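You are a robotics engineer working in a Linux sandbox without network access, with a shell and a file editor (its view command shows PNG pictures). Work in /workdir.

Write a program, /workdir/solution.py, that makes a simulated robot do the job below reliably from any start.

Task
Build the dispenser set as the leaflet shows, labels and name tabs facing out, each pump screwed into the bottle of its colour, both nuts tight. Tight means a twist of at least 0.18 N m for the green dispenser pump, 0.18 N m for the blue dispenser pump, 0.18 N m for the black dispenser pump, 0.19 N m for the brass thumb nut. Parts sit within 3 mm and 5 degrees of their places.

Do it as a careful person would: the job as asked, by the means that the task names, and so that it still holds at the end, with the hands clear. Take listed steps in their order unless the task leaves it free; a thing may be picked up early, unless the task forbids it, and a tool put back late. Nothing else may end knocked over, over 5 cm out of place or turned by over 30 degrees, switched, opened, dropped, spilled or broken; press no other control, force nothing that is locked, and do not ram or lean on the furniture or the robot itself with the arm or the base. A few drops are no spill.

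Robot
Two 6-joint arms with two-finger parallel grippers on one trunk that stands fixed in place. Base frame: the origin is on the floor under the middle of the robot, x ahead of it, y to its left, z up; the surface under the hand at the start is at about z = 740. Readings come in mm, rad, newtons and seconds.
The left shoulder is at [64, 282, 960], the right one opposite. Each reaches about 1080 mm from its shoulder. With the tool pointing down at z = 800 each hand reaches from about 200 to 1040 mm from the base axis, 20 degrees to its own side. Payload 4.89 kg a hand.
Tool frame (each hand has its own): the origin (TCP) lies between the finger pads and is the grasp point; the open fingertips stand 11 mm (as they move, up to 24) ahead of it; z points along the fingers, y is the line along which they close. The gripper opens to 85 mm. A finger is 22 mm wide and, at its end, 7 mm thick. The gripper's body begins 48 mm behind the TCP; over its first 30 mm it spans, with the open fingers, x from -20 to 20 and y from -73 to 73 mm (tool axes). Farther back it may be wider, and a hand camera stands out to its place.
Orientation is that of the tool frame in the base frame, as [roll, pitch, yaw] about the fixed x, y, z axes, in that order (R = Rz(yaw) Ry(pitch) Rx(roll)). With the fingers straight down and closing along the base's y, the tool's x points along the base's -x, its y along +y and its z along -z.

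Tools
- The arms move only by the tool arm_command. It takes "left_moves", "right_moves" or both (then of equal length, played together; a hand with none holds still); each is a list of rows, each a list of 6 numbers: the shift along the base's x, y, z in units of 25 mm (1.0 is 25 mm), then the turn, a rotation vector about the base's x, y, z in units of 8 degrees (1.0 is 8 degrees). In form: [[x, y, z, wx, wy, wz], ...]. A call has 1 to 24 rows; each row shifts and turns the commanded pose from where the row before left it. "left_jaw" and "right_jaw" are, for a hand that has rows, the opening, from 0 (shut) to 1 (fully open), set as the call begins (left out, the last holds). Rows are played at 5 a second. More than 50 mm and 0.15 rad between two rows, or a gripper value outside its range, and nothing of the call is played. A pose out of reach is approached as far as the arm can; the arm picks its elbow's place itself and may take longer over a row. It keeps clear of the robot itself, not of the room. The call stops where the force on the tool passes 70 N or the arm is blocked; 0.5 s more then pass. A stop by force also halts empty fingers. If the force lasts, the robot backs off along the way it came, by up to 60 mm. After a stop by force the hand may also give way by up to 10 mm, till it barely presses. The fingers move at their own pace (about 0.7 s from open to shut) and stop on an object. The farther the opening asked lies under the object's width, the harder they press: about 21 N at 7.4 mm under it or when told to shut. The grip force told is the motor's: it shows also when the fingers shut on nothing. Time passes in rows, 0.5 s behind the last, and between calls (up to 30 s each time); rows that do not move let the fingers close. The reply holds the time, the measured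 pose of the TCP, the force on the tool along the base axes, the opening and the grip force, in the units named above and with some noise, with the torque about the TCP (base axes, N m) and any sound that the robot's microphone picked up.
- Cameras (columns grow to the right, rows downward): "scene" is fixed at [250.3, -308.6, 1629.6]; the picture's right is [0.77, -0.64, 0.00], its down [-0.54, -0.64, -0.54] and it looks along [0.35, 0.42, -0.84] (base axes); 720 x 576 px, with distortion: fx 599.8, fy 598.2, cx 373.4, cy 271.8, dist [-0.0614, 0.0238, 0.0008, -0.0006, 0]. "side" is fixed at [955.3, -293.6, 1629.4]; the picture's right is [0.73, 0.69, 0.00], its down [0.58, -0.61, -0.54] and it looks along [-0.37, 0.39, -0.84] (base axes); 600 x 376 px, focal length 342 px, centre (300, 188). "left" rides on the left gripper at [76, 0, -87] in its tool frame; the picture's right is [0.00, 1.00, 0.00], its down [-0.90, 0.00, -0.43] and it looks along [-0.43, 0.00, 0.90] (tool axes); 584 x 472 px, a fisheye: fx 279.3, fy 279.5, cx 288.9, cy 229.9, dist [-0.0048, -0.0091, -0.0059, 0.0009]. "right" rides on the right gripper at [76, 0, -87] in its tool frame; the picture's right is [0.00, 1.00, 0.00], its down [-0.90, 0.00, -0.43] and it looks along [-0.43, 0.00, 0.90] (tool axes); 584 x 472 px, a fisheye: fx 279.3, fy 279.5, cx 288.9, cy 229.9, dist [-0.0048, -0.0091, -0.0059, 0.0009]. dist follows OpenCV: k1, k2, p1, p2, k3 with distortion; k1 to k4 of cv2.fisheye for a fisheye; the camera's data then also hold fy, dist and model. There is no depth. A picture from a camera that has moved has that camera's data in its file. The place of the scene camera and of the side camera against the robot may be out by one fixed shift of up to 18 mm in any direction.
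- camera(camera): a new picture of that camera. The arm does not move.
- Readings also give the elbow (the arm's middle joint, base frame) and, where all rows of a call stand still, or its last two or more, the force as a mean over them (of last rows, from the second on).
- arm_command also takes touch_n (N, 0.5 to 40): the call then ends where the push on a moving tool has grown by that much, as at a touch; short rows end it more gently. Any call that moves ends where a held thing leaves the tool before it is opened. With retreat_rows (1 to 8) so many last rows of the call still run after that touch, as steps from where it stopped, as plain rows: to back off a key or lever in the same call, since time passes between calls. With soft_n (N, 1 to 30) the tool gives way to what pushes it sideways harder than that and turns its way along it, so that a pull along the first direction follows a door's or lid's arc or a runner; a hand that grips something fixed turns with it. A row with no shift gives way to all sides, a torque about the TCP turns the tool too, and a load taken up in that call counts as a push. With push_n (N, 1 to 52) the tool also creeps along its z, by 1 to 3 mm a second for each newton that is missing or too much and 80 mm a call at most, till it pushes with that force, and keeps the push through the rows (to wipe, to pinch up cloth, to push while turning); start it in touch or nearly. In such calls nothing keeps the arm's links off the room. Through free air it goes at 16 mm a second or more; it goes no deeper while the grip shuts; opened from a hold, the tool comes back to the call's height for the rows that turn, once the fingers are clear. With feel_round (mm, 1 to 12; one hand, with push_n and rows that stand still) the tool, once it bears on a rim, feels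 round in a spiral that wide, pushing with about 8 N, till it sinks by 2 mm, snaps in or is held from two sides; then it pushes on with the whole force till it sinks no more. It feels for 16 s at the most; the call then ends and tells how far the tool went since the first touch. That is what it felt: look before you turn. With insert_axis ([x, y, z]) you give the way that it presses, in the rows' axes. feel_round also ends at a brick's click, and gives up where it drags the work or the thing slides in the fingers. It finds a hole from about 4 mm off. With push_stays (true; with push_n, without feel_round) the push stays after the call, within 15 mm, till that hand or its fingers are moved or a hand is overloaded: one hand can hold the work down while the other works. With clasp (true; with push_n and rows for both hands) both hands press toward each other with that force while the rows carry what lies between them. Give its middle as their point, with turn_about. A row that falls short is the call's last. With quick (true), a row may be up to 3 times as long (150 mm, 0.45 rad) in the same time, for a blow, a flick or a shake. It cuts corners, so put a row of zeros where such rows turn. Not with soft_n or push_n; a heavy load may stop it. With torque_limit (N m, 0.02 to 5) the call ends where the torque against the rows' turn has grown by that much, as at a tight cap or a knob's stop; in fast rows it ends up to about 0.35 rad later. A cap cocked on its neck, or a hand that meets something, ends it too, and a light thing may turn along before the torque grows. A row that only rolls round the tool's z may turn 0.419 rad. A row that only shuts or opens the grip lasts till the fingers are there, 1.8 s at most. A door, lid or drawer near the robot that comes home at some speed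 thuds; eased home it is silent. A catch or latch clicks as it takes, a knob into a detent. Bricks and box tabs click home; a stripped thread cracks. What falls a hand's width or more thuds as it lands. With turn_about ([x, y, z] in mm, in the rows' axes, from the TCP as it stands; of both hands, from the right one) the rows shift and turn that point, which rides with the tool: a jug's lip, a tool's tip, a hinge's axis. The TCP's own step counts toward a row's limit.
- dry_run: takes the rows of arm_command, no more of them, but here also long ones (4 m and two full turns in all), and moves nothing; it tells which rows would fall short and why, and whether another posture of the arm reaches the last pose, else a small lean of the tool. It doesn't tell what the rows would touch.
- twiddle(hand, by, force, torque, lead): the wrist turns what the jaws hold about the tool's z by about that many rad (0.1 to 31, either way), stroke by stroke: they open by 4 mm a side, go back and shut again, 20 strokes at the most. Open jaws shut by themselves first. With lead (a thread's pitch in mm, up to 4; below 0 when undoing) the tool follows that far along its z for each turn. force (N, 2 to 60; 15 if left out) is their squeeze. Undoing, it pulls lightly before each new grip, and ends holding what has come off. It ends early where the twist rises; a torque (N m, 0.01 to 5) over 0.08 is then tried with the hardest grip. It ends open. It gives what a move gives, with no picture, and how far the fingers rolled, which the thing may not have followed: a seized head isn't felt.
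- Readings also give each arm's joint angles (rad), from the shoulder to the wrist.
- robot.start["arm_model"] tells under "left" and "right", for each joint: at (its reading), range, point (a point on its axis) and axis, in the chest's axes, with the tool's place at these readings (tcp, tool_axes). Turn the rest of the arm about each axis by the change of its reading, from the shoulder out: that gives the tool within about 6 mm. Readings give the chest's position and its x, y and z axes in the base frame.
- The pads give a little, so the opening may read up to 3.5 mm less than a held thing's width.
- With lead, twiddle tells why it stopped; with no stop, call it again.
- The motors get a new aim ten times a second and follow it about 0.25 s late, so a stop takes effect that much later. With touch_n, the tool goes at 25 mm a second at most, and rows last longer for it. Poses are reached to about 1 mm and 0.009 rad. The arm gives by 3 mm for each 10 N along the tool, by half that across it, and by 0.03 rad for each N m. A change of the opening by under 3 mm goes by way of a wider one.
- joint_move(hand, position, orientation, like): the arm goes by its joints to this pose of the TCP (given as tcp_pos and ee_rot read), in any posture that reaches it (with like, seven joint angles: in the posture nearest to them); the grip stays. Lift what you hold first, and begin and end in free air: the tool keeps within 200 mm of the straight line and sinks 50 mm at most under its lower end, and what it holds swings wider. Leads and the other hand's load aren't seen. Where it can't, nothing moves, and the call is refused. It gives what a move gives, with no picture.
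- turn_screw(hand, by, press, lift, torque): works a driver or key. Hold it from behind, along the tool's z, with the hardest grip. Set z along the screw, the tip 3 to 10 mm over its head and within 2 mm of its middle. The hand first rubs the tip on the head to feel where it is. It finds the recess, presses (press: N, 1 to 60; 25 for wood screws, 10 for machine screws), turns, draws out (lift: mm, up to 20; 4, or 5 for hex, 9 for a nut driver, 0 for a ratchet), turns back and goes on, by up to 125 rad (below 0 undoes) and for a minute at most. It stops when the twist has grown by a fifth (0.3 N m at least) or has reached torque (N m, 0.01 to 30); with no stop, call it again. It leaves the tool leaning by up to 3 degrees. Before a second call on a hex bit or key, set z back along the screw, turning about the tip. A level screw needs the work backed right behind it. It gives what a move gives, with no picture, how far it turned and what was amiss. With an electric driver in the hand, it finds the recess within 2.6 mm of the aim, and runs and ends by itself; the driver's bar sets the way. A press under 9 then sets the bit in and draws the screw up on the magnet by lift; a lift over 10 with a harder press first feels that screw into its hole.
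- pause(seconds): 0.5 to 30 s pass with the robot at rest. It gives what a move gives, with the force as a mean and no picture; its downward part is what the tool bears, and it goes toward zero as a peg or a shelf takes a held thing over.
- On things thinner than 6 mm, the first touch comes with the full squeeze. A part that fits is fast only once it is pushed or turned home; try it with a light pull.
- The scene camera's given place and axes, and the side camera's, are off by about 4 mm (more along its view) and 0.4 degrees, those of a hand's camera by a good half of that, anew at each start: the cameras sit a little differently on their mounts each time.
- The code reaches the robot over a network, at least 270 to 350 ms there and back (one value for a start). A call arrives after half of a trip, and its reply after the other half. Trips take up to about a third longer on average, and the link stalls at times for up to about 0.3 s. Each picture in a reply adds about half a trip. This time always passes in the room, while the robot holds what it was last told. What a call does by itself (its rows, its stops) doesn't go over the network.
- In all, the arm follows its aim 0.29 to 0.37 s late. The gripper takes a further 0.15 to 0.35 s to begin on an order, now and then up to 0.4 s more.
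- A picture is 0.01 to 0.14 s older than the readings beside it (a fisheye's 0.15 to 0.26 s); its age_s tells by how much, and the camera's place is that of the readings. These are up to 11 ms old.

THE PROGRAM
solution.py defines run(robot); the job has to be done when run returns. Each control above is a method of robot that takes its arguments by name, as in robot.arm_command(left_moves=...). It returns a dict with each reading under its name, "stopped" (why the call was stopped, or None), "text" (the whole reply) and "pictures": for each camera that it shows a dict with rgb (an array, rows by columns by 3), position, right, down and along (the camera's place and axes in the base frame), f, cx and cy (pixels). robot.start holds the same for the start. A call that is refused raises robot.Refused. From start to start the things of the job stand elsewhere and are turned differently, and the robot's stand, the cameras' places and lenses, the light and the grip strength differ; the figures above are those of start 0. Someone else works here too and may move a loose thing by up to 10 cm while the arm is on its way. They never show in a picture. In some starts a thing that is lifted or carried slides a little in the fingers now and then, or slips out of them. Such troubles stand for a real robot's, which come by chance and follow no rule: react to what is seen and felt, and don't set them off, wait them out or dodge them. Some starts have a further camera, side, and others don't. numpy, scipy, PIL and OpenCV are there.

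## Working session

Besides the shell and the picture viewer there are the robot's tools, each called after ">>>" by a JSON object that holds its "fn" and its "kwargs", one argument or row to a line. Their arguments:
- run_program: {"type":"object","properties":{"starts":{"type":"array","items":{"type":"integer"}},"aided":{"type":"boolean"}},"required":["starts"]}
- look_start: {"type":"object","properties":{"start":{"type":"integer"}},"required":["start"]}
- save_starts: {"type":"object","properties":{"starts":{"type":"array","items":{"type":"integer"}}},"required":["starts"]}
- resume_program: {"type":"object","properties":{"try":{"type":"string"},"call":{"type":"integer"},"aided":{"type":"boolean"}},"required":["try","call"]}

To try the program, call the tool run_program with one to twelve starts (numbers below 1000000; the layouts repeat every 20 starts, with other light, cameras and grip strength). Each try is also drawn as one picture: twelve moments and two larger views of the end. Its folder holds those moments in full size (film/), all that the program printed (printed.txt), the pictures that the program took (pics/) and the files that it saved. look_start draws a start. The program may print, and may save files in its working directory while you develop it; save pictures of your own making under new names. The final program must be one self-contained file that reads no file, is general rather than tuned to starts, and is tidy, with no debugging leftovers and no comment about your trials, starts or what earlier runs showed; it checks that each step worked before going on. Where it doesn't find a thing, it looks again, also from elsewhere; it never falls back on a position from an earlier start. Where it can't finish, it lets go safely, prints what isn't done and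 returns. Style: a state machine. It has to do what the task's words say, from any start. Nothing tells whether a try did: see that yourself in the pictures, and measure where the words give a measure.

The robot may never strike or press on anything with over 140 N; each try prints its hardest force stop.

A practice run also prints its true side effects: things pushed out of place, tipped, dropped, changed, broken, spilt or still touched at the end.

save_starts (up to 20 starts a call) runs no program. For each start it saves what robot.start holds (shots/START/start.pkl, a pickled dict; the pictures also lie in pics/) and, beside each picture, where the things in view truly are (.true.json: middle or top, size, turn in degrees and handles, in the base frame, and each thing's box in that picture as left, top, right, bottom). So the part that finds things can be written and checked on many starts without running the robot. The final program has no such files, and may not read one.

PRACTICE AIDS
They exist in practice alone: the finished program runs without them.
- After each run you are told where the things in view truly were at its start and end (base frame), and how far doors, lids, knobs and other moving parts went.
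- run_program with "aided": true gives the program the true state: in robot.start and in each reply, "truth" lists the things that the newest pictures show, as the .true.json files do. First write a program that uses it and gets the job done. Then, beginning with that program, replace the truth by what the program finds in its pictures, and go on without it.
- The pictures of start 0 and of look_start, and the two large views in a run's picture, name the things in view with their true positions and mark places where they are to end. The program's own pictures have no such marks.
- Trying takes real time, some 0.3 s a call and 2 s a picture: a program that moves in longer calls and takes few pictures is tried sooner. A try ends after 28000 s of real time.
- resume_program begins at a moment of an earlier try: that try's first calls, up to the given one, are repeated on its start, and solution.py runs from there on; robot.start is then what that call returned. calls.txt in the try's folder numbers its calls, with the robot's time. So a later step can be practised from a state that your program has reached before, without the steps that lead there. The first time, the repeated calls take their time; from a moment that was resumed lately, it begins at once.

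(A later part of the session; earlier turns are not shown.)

View /workdir/runs/030_start831/film.png

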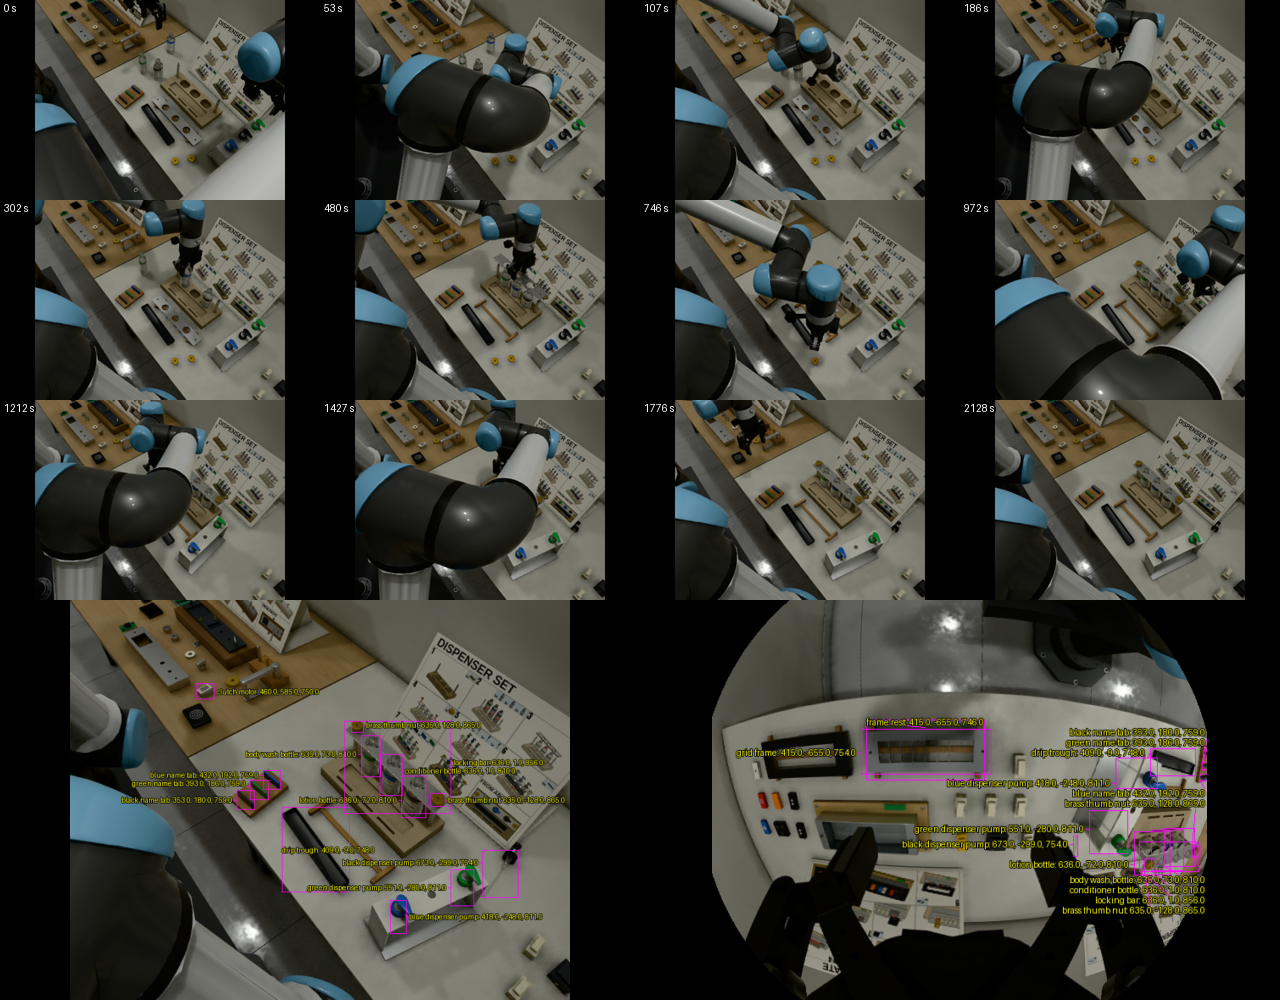

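```bash
cd /workdir && wc src/*.py && cat src/80_job.py | head -c 29000
```

```text
   240   1117   9112 src/10_geometry.py
   312   1945  16560 src/20_vision.py
    93    500   3759 src/30_shapes.py
   353   2444  17226 src/40_parts.py
   189   1101   9186 src/50_arm.py
   343   2556  20316 src/60_bench.py
   124    886   6750 src/70_finding.py
   680   3375  31598 src/80_job.py
  2334  13924 114507 total
# --------------------------------------------------------------------------
# The job, as a state machine
# --------------------------------------------------------------------------

TIGHT_NM = 0.19
BOTTLE_PLAY = 26.0
OVER_FLAT_PARTS = 36.0
OVER_THE_TARGET = 50.0
OVER_ALL_PARTS = 195.0
MOST_SETBACKS = 21

# In the base's frame: (point, distance, bearing, slant) of the looks over the bench, and
# (x, y, z, yaw, lean) of the hand for the close looks at the base, which also calibrate the cameras.
SURVEY_LOOKS = {"left": (((-90, 300, 70), 300, 0, 42), ((-250, 240, 70), 300, -135, 40),
                         ((-190, 290, 70), 300, 75, 42), ((-10, 310, 70), 300, 85, 42)),
                "right": (((-80, -370, 0), 340, 20, 15), ((-210, -260, 0), 330, 0, 15),
                          ((-190, 0, 0), 310, 0, 15), ((-60, -280, 60), 280, -70, 25))}
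BASE_LOOKS = ((-30, 60, 230, 35, 10), (-30, 0, 170, 0, 25), (-45, 0, 80, 75, 0), (-45, 0, 80, 0, 0),
              (-45, 0, 80, -75, 0))
SEARCH_SPOTS = ((-200, 0), (-200, 280), (-200, -280), (0, 290), (0, -380), (10, -190), (-50, 0))


class State(enum.Enum):
    SURVEY = enum.auto()
    CHOOSE = enum.auto()
    FIND = enum.auto()
    PICK = enum.auto()
    DRAG = enum.auto()
    PLACE = enum.auto()
    SET_DOWN = enum.auto()
    CHECK = enum.auto()
    SCREW = enum.auto()
    STRAIGHTEN = enum.auto()
    REVIEW = enum.auto()
    RECOVER = enum.auto()
    END = enum.auto()


class Job:
    """Each state is a method of its name, which gives the next state. A setback leads to RECOVER."""

    def __init__(self, robot):
        self.robot = robot
        self.arms = (Arm(robot, "left"), Arm(robot, "right"))
        self.arm = self.arms[1]
        self.bench = None
        self.part = None
        self.transfer = None
        self.hold = None
        self.just_found = None
        self.set_nudged = False
        self.reviewed = False
        self.setbacks = Counter()

    def run(self):
        state = State.SURVEY
        while state is not State.END and self.setbacks[self.part] <= MOST_SETBACKS:
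            try:
                state = self.step(state)
            except (Setback, self.robot.Refused) as trouble:
                print(f"{state.name}: {trouble}".split(";")[0])
                self.setbacks[self.part] += 1
                state = State.RECOVER
        self.finish()

    def step(self, state):
        return getattr(self, state.name.lower())()

    # ---- moving and looking ----

    def use(self, arm):
        """One arm works at a time, while the other waits out of the way."""
        if arm is not self.arm:
            self.travel(self.arm.parking)
            self.arm = arm

    def travel(self, target, opening=None):
        """An empty hand goes over all parts, in case one has been moved."""
        arm, bench = self.arm, self.bench
        hand = np.vstack([hand_balls(round(width)) for width in (arm.opening, opening) if width is not None])
        lowest = max(target.p[2], bench.table + OVER_ALL_PARTS * (length((target.p - arm.aim.p)[:2]) > 60))
        route = bench.route(arm, target, hand, bench.solids(), lowest)
        if opening is not None and route[0].p[2] > arm.aim.p[2] + 5:
            arm.move(route.pop(0))
        arm.move(*route, opening=opening)

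    def look_round(self, point, distance, slant, spread, screens=()):
        """Views of a point from the robot's side, and from that far round it to the left and right."""
        plans = {arm: [self.bench.lookout(arm, point, distance, side * spread, slant, screens) for side in (-1, 0, 1)]
                 for arm in self.arms}
        self.use(min(self.arms, key=lambda arm: sum(conceded for _, conceded in plans[arm]) - 8 * (arm is self.arm)))
        views = []
        for tool, _ in plans[self.arm]:
            if tool:
                self.travel(tool, FULL_OPENING)
                views.append(self.arm.look())
        return views

    def follow_base(self, views):
        """The base stands loose, so see whether it has slid. Gives its motion."""
        bench = self.bench
        fit = Fit(base_edges(5), bench.base, views, [3, 3, 0, 0, 0, 1.5], (8, 5, 3, 2, 2))
        if fit.quality < 0.3:
            fit = sight_base(views, bench.base.p, 110, 20)
        ends = np.outer((-POST_Y, POST_Y), Y)
        if fit and fit.quality > 0.4 and fit.expected > 60:
            if length(fit.pose.at(ends) - bench.base.at(ends)).max() > (0.6 if len(views) > 1 else 2):
                return bench.move_base(fit.pose)
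        return Pose()

    def holding(self, width):
        return self.arm.opening > 1 and -3.6 < self.arm.opening - width < 2

    def let_go(self):
        arm, part = self.arm, self.part
        part.pose, self.hold = arm.pose @ self.hold, None
        part.last_seen = part.pose.at(part.core)
        arm.grip(arm.opening + LETTING_GO)
        self.rise()

    def rise(self):
        """Lift the open hand clear of the part."""
        self.arm.move(self.over(self.arm.aim), speed=80)

    def over(self, tool, gap=22):
        """The pose above a grasp in which the fingers are clear of the part."""
        rise = self.part.top(self.part.pose) + gap - tool.at(fingertip(0) * Z)[2]
        return backed_off(tool, max(rise, gap / 2))

    def reach_down(self, tool):
        """Bring the open fingers down round the part, by feel."""
        arm = self.arm
        if arm.feel(tool.p - arm.aim.at_height(arm.pose.p[2]).p, 4, speed=25) and arm.pose.p[2] > tool.p[2] + 3:
            raise Setback(f"the fingers met something over the {self.part.name}")
        arm.settle(tool, across=0.6, up=1.2)

    def close_on(self, width):
        self.arm.grip(0)
        if not self.holding(width):
            raise Setback(f"the fingers did not close on the {self.part.name}")

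    # ---- SURVEY: find the base, calibrate both hands on it, and find the parts ----

    def survey(self):
        base = self.find_base()
        self.arms[0].move(self.arms[0].parking)
        self.bench, self.arm = Bench(base, self.arms), self.arms[1]
        views, base_views = [], []
        for arm in reversed(self.arms):
            self.use(arm)
            for point, *way in SURVEY_LOOKS[arm.side]:
                self.travel(base @ viewpoint(np.array(point, float), *way), FULL_OPENING)
                views.append(arm.look())
            for x, y, z, yaw, lean in BASE_LOOKS:
                self.travel(base @ Pose([x, y * arm.outward, z], pointing_down(yaw * arm.outward, lean)), 0)
                base_views.append(arm.look())
            arm.calibrate(views + base_views)
        fit = Fit(base_edges(5), base, base_views + views, [10, 10, 10, 0, 0, 5], (8, 6, 4, 3, 2, 2),
                  mounts=[arm.mount for arm in self.arms])
        if fit.quality < 0.75:
            raise Setback("the base could not be measured")
        self.bench = Bench(fit.pose, self.arms)
        self.take_stock(views)
        return State.CHOOSE

    def find_base(self):
        """The base, as seen from where the hands are or else from further to the middle."""
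        views = []
        for x in (None, 560, 740):
            for arm in self.arms:
                if x:
                    arm.move(arm.aim.at_height(1080), Pose([x, 210 * arm.outward, 1080], pointing_down()))
                views.append(arm.look())
            fit = sight_base(views, [720, 0, 740], 260, 8)
            if fit and fit.best_quality > 0.45:
                return fit.pose
        raise Setback("the base is nowhere to be seen")

    def take_stock(self, views):
        """Black has the most look-alikes, so it comes last: parts that share a stand are sought near each other."""
        bench = self.bench
        for part in sorted(bench.parts, key=lambda part: part.colour == "black"):
            ground = bench.base.at(corners(*(np.arange(*span, part.grain) for span in WORK_AREA), [0]))
            for mate in bench.parts:
                if part.stand and type(mate) is type(part) and mate.measured and mate.stored_at:
                    ground = ground[length((ground - mate.pose.p)[:, :2]) < 170]
                    part.last_seen = mate.last_seen
            fits = convincing(standing(bench, part, views, ground))
            sure = [fit.pose for fit in fits if fit.best_quality > 0.65]
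            if sure and isinstance(part, Nut):
                part.seen_at(min(sure, key=lambda pose: length(pose.p - part.goal.p)))
            elif fits:
                part.seen_at(fits[0].pose)
            part.measured = bool(sure) and not isinstance(part, Bottle)

    # ---- CHOOSE: the next part in the leaflet's order, unless another needs seeing to first ----

    def choose(self):
        waiting = [part for part in self.bench.parts if not part.finished]
        if not waiting:
            return State.END if self.reviewed else State.REVIEW
        first = [part for part in waiting if not part.pose] or [part for part in waiting if part.in_the_way]
        if not first and not waiting[0].seated:
            first = [part for part in waiting[1:3] if self.bench.would_be_hemmed_in(part)]
        self.part = (first or waiting)[0]
        return State.CHECK if self.part.seated else State.PICK if self.part.measured else State.FIND

    # ---- FIND: look closely at each place where the part seems to be ----

    def find(self):
        part = self.part
        for guess in itertools.filterfalse(part.is_doubtful, self.guesses()):
            part.pose = guess
            from_the_side = isinstance(part, (Bottle, Tab)) and guess.tilt < 45
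            views = self.look_for_part(guess.at(part.core), 200, 40 if from_the_side else 25, 90)
            part.pose = measure(self.bench, part, views) if len(views) > 1 else None
            if part.pose:
                part.seen_at(part.pose)
                part.measured, part.seated, self.just_found = True, self.sits(part, part.pose), part
                if part.taken:
                    self.follow_neighbours(views)
                return State.CHOOSE
        self.setbacks[part] += 0 if part.dead_ends else MOST_SETBACKS // 3
        part.dead_ends = []
        raise Setback(f"the {part.name} is nowhere to be seen")

    def guesses(self):
        """Where the part is thought to be, then what is seen near its last place, then further off."""
        part, bench = self.part, self.bench
        if part.pose:
            yield part.pose
        spots = [bench.base.at([x, y, 0]) for x, y in SEARCH_SPOTS]
        if part.last_seen is not None:
            last = np.r_[part.last_seen[:2], bench.table]
            spots = [last] + sorted(spots, key=lambda spot: length(spot - last))
        views = []
        for spot in spots:
            views += self.look_for_part(spot + 25 * Z, 290, 35 if isinstance(part, Bottle) else 22, 70)
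            if len(views) > 1:
                yield from sightings(bench, part, views, disc(spot, 200, part.grain))

    def follow_neighbours(self, views):
        """A part that fell or was dragged may have pushed the bar or the trough aside."""
        outline = balls(self.part.pose.at(self.part.skin), 0)
        for other in self.bench.parts:
            if isinstance(other, (Bar, Trough)) and other.pose and not other.taken:
                if clearance(outline, other.solids_at(other.pose), 20) < 20:
                    other.seen_at(measure(self.bench, other, views) or other.pose)

    def look_for_part(self, *where):
        solids, decoys = self.bench.solids(self.part), self.bench.decoys(self.part)
        return [view.heed(solids, decoys) for view in self.look_round(*where, solids)]

    # ---- PICK: look again from just above the part, take it and lift it out ----

    def pick(self):
        part, bench = self.part, self.bench
        its_turn = all(other.finished for other in bench.parts[:bench.parts.index(part)])
        part.in_the_way = False
        self.transfer = len(part.failed_takes) < 3 and ((its_turn and bench.delivery(part, part.pose))
                                                        or bench.detour(part, part.pose) or bench.extraction(part))
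        if not self.transfer:
            return State.DRAG
        arm, grasp, part.pose, target, _, way_in = self.transfer
        part.failed_takes.append(part.pose @ grasp.pose)
        self.use(arm)
        if length(part.pose.at(part.middle) - part.set_on.at(part.middle)) < 15 or way_in.any():
            self.travel(self.over((part.pose @ grasp.pose).shifted(way_in)), grasp.opening)
        else:
            part.pose = self.last_look(grasp)
        tool = part.pose @ grasp.pose
        arm.move(self.over(tool.shifted(way_in), 10), speed=60)
        if way_in.any():
            self.reach_down(tool.shifted(way_in))
        self.reach_down(tool)
        self.close_on(grasp.width)
        self.hold = grasp.pose.inv().shifted(arm.pose.step_to(tool)[:3] * [1, 0, 1])
        part.taken, part.measured, part.failed_takes = True, False, []
        for shift in (way_in, bench.way_out(part, part.pose.shifted(way_in), bench.solids(part))):
            if shift.any():
                arm.feel(shift, 5, speed=25)
        arm.move(arm.aim.at_height(max(tool.p[2] + part.lift, arm.aim.p[2])), speed=60)
        return State.PLACE if part.is_near(target, part.set_on) else State.SET_DOWN

    def last_look(self, grasp):
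        """Go over the part and give its pose as seen from there. A standing bottle's band only shows aslant."""
        part, arm = self.part, self.arm
        over = self.over(part.pose @ grasp.pose)
        if isinstance(part, Bottle) and part.pose.tilt < 3:
            aslant = over.R[2, 0] < 0.05
            self.travel(over if aslant else self.over(Pose(part.pose.p, pointing_down(over.yaw + 180))), grasp.opening)
            fit = Fit(part.edges, part.pose, [arm.look()], [3, 3, 0, 0, 0, 0])
            if fit.quality > 0.3 and length(fit.pose.p - part.pose.p) < 3:
                self.travel(over)
                return part.pose
        else:
            self.travel(over, grasp.opening)
            fit = fit_level(part, part.pose, [arm.look().heed(self.bench.solids(part), ())], (10, 7, 4, 2.5, 2))
            if fit.quality > 0.72 and part.is_near(fit.pose, part.pose):
                return fit.pose
            if self.just_found is part and (fit.expected < 20 or fit.quality > 0.3):
                return part.pose
        raise Setback(f"the {part.name} is not where it was")

    # ---- DRAG: slide a lying part that can't be taken to where it can ----

    def drag(self):
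        """The fingers press on the part's back, or hook into the bar's middle hole."""
        part = self.part
        self.setbacks[part] += 1
        part.failed_takes = part.failed_takes[-1:]
        drag = part.top(part.pose) - part.bottom(part.pose) < 60 and next(self.bench.drags(part), None)
        if not drag:
            if not self.bench.mark_hindrance(part):
                part.dead_ends.append(part.pose.at(part.core))
            raise Setback(f"no hand can take the {part.name}")
        arm, tool, shift = drag
        self.use(arm)
        self.travel(self.over(tool), 0)
        if arm.feel(tool.p - 4 * Z - arm.aim.p, 2):
            arm.play([arm.aim] * 3 + arm.line(arm.aim, arm.aim.shifted(shift), 25),
                     push_n=min(3 + self.setbacks[part], 9), insert_axis=[0, 0, -1])
        elif isinstance(part, Bar):
            arm.feel(shift, 8, speed=25)
        else:
            raise Setback(f"the {part.name} is not where it was")
        part.seen_at(part.pose.shifted(shift))
        part.measured, self.set_nudged = False, True
        self.rise()
        return State.FIND

    # ---- PLACE: carry the part to its place in the set, feel it in and let go ----

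    def place(self):
        part = self.part
        target = self.follow_base([self.carry()]) @ self.transfer.target
        self.transfer = self.transfer._replace(target=target)
        if isinstance(part, Pump):
            target = Pose(np.r_[self.bench.partner(part, Bottle).pose.at(84 * Z)[:2], target.p[2]], target.R)
        self.set_nudged = True
        if isinstance(part, Trough):
            self.lay_in(target @ self.hold.inv())
        else:
            self.insert(target @ self.hold.inv())
        self.let_go()
        part.pose, part.seated, part.turned = target, True, 0.0
        return State.CHECK

    def carry(self):
        """Bring the part over its target and see how it sits in the fingers. Gives that view."""
        arm, part, bench, hold = self.arm, self.part, self.bench, self.hold
        solids, sagged = bench.solids(part), hold.shifted(-part.sag * arm.aim.R[2])
        hand = np.vstack([hand_balls(round(arm.opening)), *(balls(way.at(part.skin), 0) for way in (hold, sagged))])
        lowest = arm.aim.p[2] + bench.table + OVER_FLAT_PARTS - part.bottom(arm.aim @ hold)
        target = self.transfer.target.shifted(max(part.lift, OVER_THE_TARGET) * Z) @ hold.inv()
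        route = bench.route(arm, target, hand, solids, lowest, lambda tool: bench.hazard(tool.at(hold.p), solids))
        arm.move(*route, speed=150)
        if not self.holding(self.transfer.grasp.width):
            raise Setback(f"the {part.name} has slipped")
        view = arm.look()
        self.hold = hold_in(view, part, hold)
        if length(hold.step_to(self.hold)[3:]) > 10:
            raise Setback(f"the {part.name} has swung in the fingers")
        return view

    def lower(self, height, force, speed=15):
        """Lower the hand to a height, or till its load touches something. Gives the height it got to."""
        self.arm.feel((height - self.arm.aim.p[2]) * Z, force, speed)
        if not self.holding(self.transfer.grasp.width):
            raise Setback(f"the {self.part.name} has slipped out")
        return self.arm.pose.p[2]

    def insert(self, seat):
        """Lower the hand to its seat. Where the part catches on a rim, lift it and try just beside.

        A bottle or the trough that can't be moved aside is in already: it hangs lower in the fingers than was seen.
        """
        part, arm, floor = self.part, self.arm, seat.p[2]
        arm.move(seat.at_height(arm.aim.p[2] - 4), speed=60)
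        rim = floor + (14 if isinstance(part, Pump) else part.entry)
        if self.lower(rim, 3, speed=25) > rim + 6:
            raise Setback(f"the {part.name} meets something on its way in")
        untried = disc(np.zeros(3), 2.6, 0.6)
        for attempt in range(12):
            spot = seat.shifted(untried[0]).at_height(arm.aim.p[2] + 4 * (attempt > 0))
            if attempt:
                arm.move(arm.aim.at_height(spot.p[2]), spot, speed=40)
            arm.settle(spot, self.hold.at(part.guides))
            enclosed = attempt > 0 and arm.pressed and isinstance(part, (Bottle, Trough))
            caught = self.lower(floor - 8, 6) > floor + part.sunk
            tried = (arm.pose.p - seat.p) * [1, 1, 0]
            if caught and attempt % 4 == 0 and not isinstance(part, (Pump, Trough)):
                arm.play([arm.aim] * 3, push_n=8, feel_round=3, insert_axis=[0, 0, -1])
            if enclosed or arm.pose.p[2] < floor + part.sunk:
                return
            untried = untried[1:][length(untried[1:] - tried) > 1.0]
            if not len(untried):
                break
        raise Setback(f"the {part.name} does not go in")

    def lay_in(self, seat):
        """The trough is held by one end. That end goes in first; drawn to its wall and wagged, the other follows."""
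        arm, inward = self.arm, unit(((seat @ self.hold).p - seat.p) * [1, 1, 0])
        self.insert(seat.shifted(1.5 * inward))
        arm.play([arm.aim.shifted(-back * inward).turned(angle * Z)
                  for back, angle in np.repeat([(3, 0), (2, 1.2), (2, -1.2), (2, 0)], 3, axis=0)])

    # ---- SET_DOWN: put the part on a spare spot, to be taken anew from there ----

    def set_down(self):
        part, target = self.part, self.transfer.target
        self.carry()
        seat = target @ self.hold.inv()
        if isinstance(part, Pump) and part.is_near(target, part.stored_at):
            arrived = self.feed_into_rack(seat)
        else:
            arrived = self.lower(seat.p[2] - 10 - part.sag, 4, speed=25) < seat.p[2] + 12 + part.sag / 2
        if not arrived:
            self.bench.strays += part.solids_at(target)
            raise Setback(f"the {part.name} can't be set down here")
        self.bench.strays.clear()
        self.let_go()
        self.setbacks[part] += 1
        if self.set_nudged:
            self.measure_set()
        return State.FIND

    def feed_into_rack(self, seat):
        """Get the tube of a pump, which may hang askew, into its rack, then its body. Tells whether they went in."""
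        arm = self.arm

        def left():
            return arm.pose.p[2] - seat.p[2]

        def probe(start, end):
            arm.move(arm.aim.at_height(start.p[2]), start, speed=60)
            arm.feel(end.at_height(seat.p[2] - 9).p - start.p, 3.5, speed=25)
            return left()

        if not any(probe(seat.shifted(shift), seat) < 45 for shift in disc(117 * Z, 13, 6)):
            return False
        starts = map(seat.shifted, disc((left() + 6) * Z, 5, 2.5))
        return left() < 9 or any(probe(start, start) < 9 for start in starts)

    # ---- CHECK: see that the part sits in its place ----

    def check(self):
        part = self.part
        seen = self.seen_in_set(part, [self.arm.look()]) if part.thread and not part.tight else None
        if not self.sits(part, seen):
            seen = self.seen_in_set(part, self.look_at_set(part))
        if not self.sits(part, seen):
            later = self.bench.parts[self.bench.parts.index(part) + 1:]
            if not part.turned and (isinstance(part, (Trough, Tab)) or not any(other.seated for other in later)):
                part.pose, part.seated = seen, False
            raise Setback(f"the {part.name} does not sit in its place")
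        if isinstance(part, Bottle):
            part.pose = seen
        if part.thread and not part.tight:
            return State.SCREW
        if isinstance(part, Pump):
            return State.STRAIGHTEN
        if isinstance(part, Bar):
            self.measure_set()
        part.finished = True
        return State.CHOOSE

    def look_at_set(self, part):
        if isinstance(part, Bottle):
            views = self.look_round(part.goal.at([0, 0, 70]), 200, 55, 30)
        else:
            views = self.look_round(part.goal.at(part.core), 200, 35, 45)
        if views:
            self.follow_base(views)
            self.set_nudged = False
        return views

    def seen_in_set(self, part, views):
        """The pose in which the views show a part that has been put in, or None."""
        if not views:
            return None
        fit = max((fit_free(part, pose, views, 0.25) for pose in part.ways_to_sit()), key=lambda fit: fit.quality)
        if fit.best_quality < (0.5 if isinstance(part, Tab) else 0.4):
            return None
        return part.right_way_round(fit.pose, views, part.pose) if isinstance(part, (Bottle, Tab)) else fit.pose

    def sits(self, part, pose):
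        """Whether that is the part's place for now. A bottle's last few degrees are left to STRAIGHTEN."""
        if not pose:
            return False
        place = part.goal if part.tight else part.set_on.shifted(-part.pitch * part.turned / 360 * Z)
        askew = 0 if part.thread else abs(wrap(pose.yaw - place.yaw, 360 / len(part.spins)))
        raised = abs(pose.at(part.guides)[:, 2] - place.p[2]).max()
        leeway = 30 if isinstance(part, Bottle) else 5
        return max(length(pose.p - place.p), raised) < 3 and pose.tilt < 5 and askew < leeway

    def measure_set(self):
        """See where the base and the bottles are after a nudge: the pumps have to hit their necks."""
        bottles = [part for part in self.bench.parts if isinstance(part, Bottle)]
        views = self.look_at_set(bottles[1])
        for bottle in bottles:
            seen = bottle.seated and self.seen_in_set(bottle, views)
            if self.sits(bottle, seen):
                bottle.pose = seen

    # ---- SCREW: turn a nut or a pump down, stroke by stroke, till it is tight ----

    def screw(self):
        part = self.part
        arm, grasp = self.go_over_thread(), part.turning
        while part.turned < part.thread + 720:
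            self.take_thread()
            first = arm.posture(arm.pose).roll
            part.tight = self.stroke()
            angle = first - arm.posture(arm.pose).roll
            part.turned += angle
            height = max(part.pose.p[2] - part.pitch * angle / 360, part.goal.p[2])
            if part.tight and isinstance(part, Pump):
                arm.twist(-BOTTLE_PLAY, step=5, rest=2)
                angle -= BOTTLE_PLAY
            part.pose = part.pose.turned(-angle * Z).at_height(height)
            arm.grip(grasp.opening)
            if part.tight or isinstance(part, Pump):
                self.rise()
            if part.tight:
                return State.CHECK
        part.turned = 0.0
        raise Setback(f"the {part.name} does not get tight")

    def go_over_thread(self):
        part = self.part
        over = self.over(part.pose @ part.turning.pose)
        self.use(max(self.arms, key=lambda arm: min(arm.posture(over).spare, 30) + (arm is self.arm)))
        self.travel(self.over(self.wound_back()), part.turning.opening)
        return self.arm

    def wound_back(self):
        """The grasp on a threaded part that leaves the wrist the most room to turn it clockwise."""
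        part, arm = self.part, self.arm
        tools = [part.pose.turned(yaw * Z) @ part.turning.pose for yaw in part.turning_yaws]
        limit = ROLL_LIMIT - (2 if part.turned < part.thread - 60 else BOTTLE_PLAY + 5)
        return max((tool for tool in tools if arm.posture(tool).roll < limit), key=lambda tool: arm.posture(tool).roll)

    def take_thread(self):
        arm, tool, width = self.arm, self.wound_back(), self.part.turning.width
        arm.twist(arm.posture(arm.aim).roll - arm.posture(tool).roll)
        if arm.pose.p[2] > tool.p[2] + 5:
            self.reach_down(tool)
        else:
            arm.settle(tool, across=1.3, up=1.0)
        self.close_on(width)

    def stroke(self):
        """Turn the held part as far as the wrist goes, slowly near its seat. Tells whether it got tight."""
        part, arm = self.part, self.arm

        def left():
            return arm.posture(arm.aim).roll + ROLL_LIMIT

        if part.turned == 0:
            arm.play([arm.aim.shifted(-1.2 * Z)])
        end = arm.posture(arm.aim).roll - (part.thread - 70 - part.turned)
        for _ in range(40):
            if left() < 4 or arm.torque > 0.1:
                break
            free = min(arm.posture(arm.aim).roll - end, left())
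            if free > 5:
                stop = arm.twist(free, pitch=part.pitch, rest=2, torque_limit=0.15)
            else:
                stop = arm.twist(min(left(), 60), step=3, pitch=part.pitch, rest=2, torque_limit=0.1)
            if stop and left() > 7:
                arm.twist(4, step=2.1, rest=2)
        return self.tighten(left())

    def tighten(self, room):
        """Turn on in small steps till the twist, as a mean of three readings, is well over what is asked.

        Where the fingers slip before that, a smaller margin will do.
        """
        twists, most = [], 0.0
        for _ in range(int(min(room, 80) / 2)):
            self.arm.twist(2, rest=2)
            twists.append(self.arm.torque)
            most = max(most, sum(twists[-3:]) / 3)
            if most > TIGHT_NM + 0.09:
                return True
        return most > TIGHT_NM + 0.05

    # ---- STRAIGHTEN: a bottle turns along with its pump, so turn its label back to the front ----

    def straighten(self):
        pump = self.part
        bottle = self.bench.partner(pump, Bottle)
        for _ in range(4):
            seen = self.seen_in_set(bottle, self.look_at_set(bottle))
            if not seen:
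                break
            bottle.pose = seen
            if abs(bottle.askew) < 2.5:
                pump.finished = True
                return State.CHOOSE
            angle = np.clip(bottle.askew, -BOTTLE_PLAY, BOTTLE_PLAY)
            arm = self.go_over_thread()
            self.take_thread()
            arm.twist(angle, step=3, rest=2)
            pump.pose = pump.pose.turned(-angle * Z)
            arm.grip(pump.turning.opening)
            self.rise()
        raise Setback(f"the label of the {bottle.name} does not face out")

    # ---- REVIEW: look the whole set over, and check again what seems amiss ----

    def review(self):
        views = self.look_round(self.bench.base.at([-30, 0, 70]), 250, 45, 35)
        self.reviewed = True
        for part in self.bench.parts:
            seen = self.seen_in_set(part, views)
            if not self.sits(part, seen):
                part.finished = False
            elif i
```

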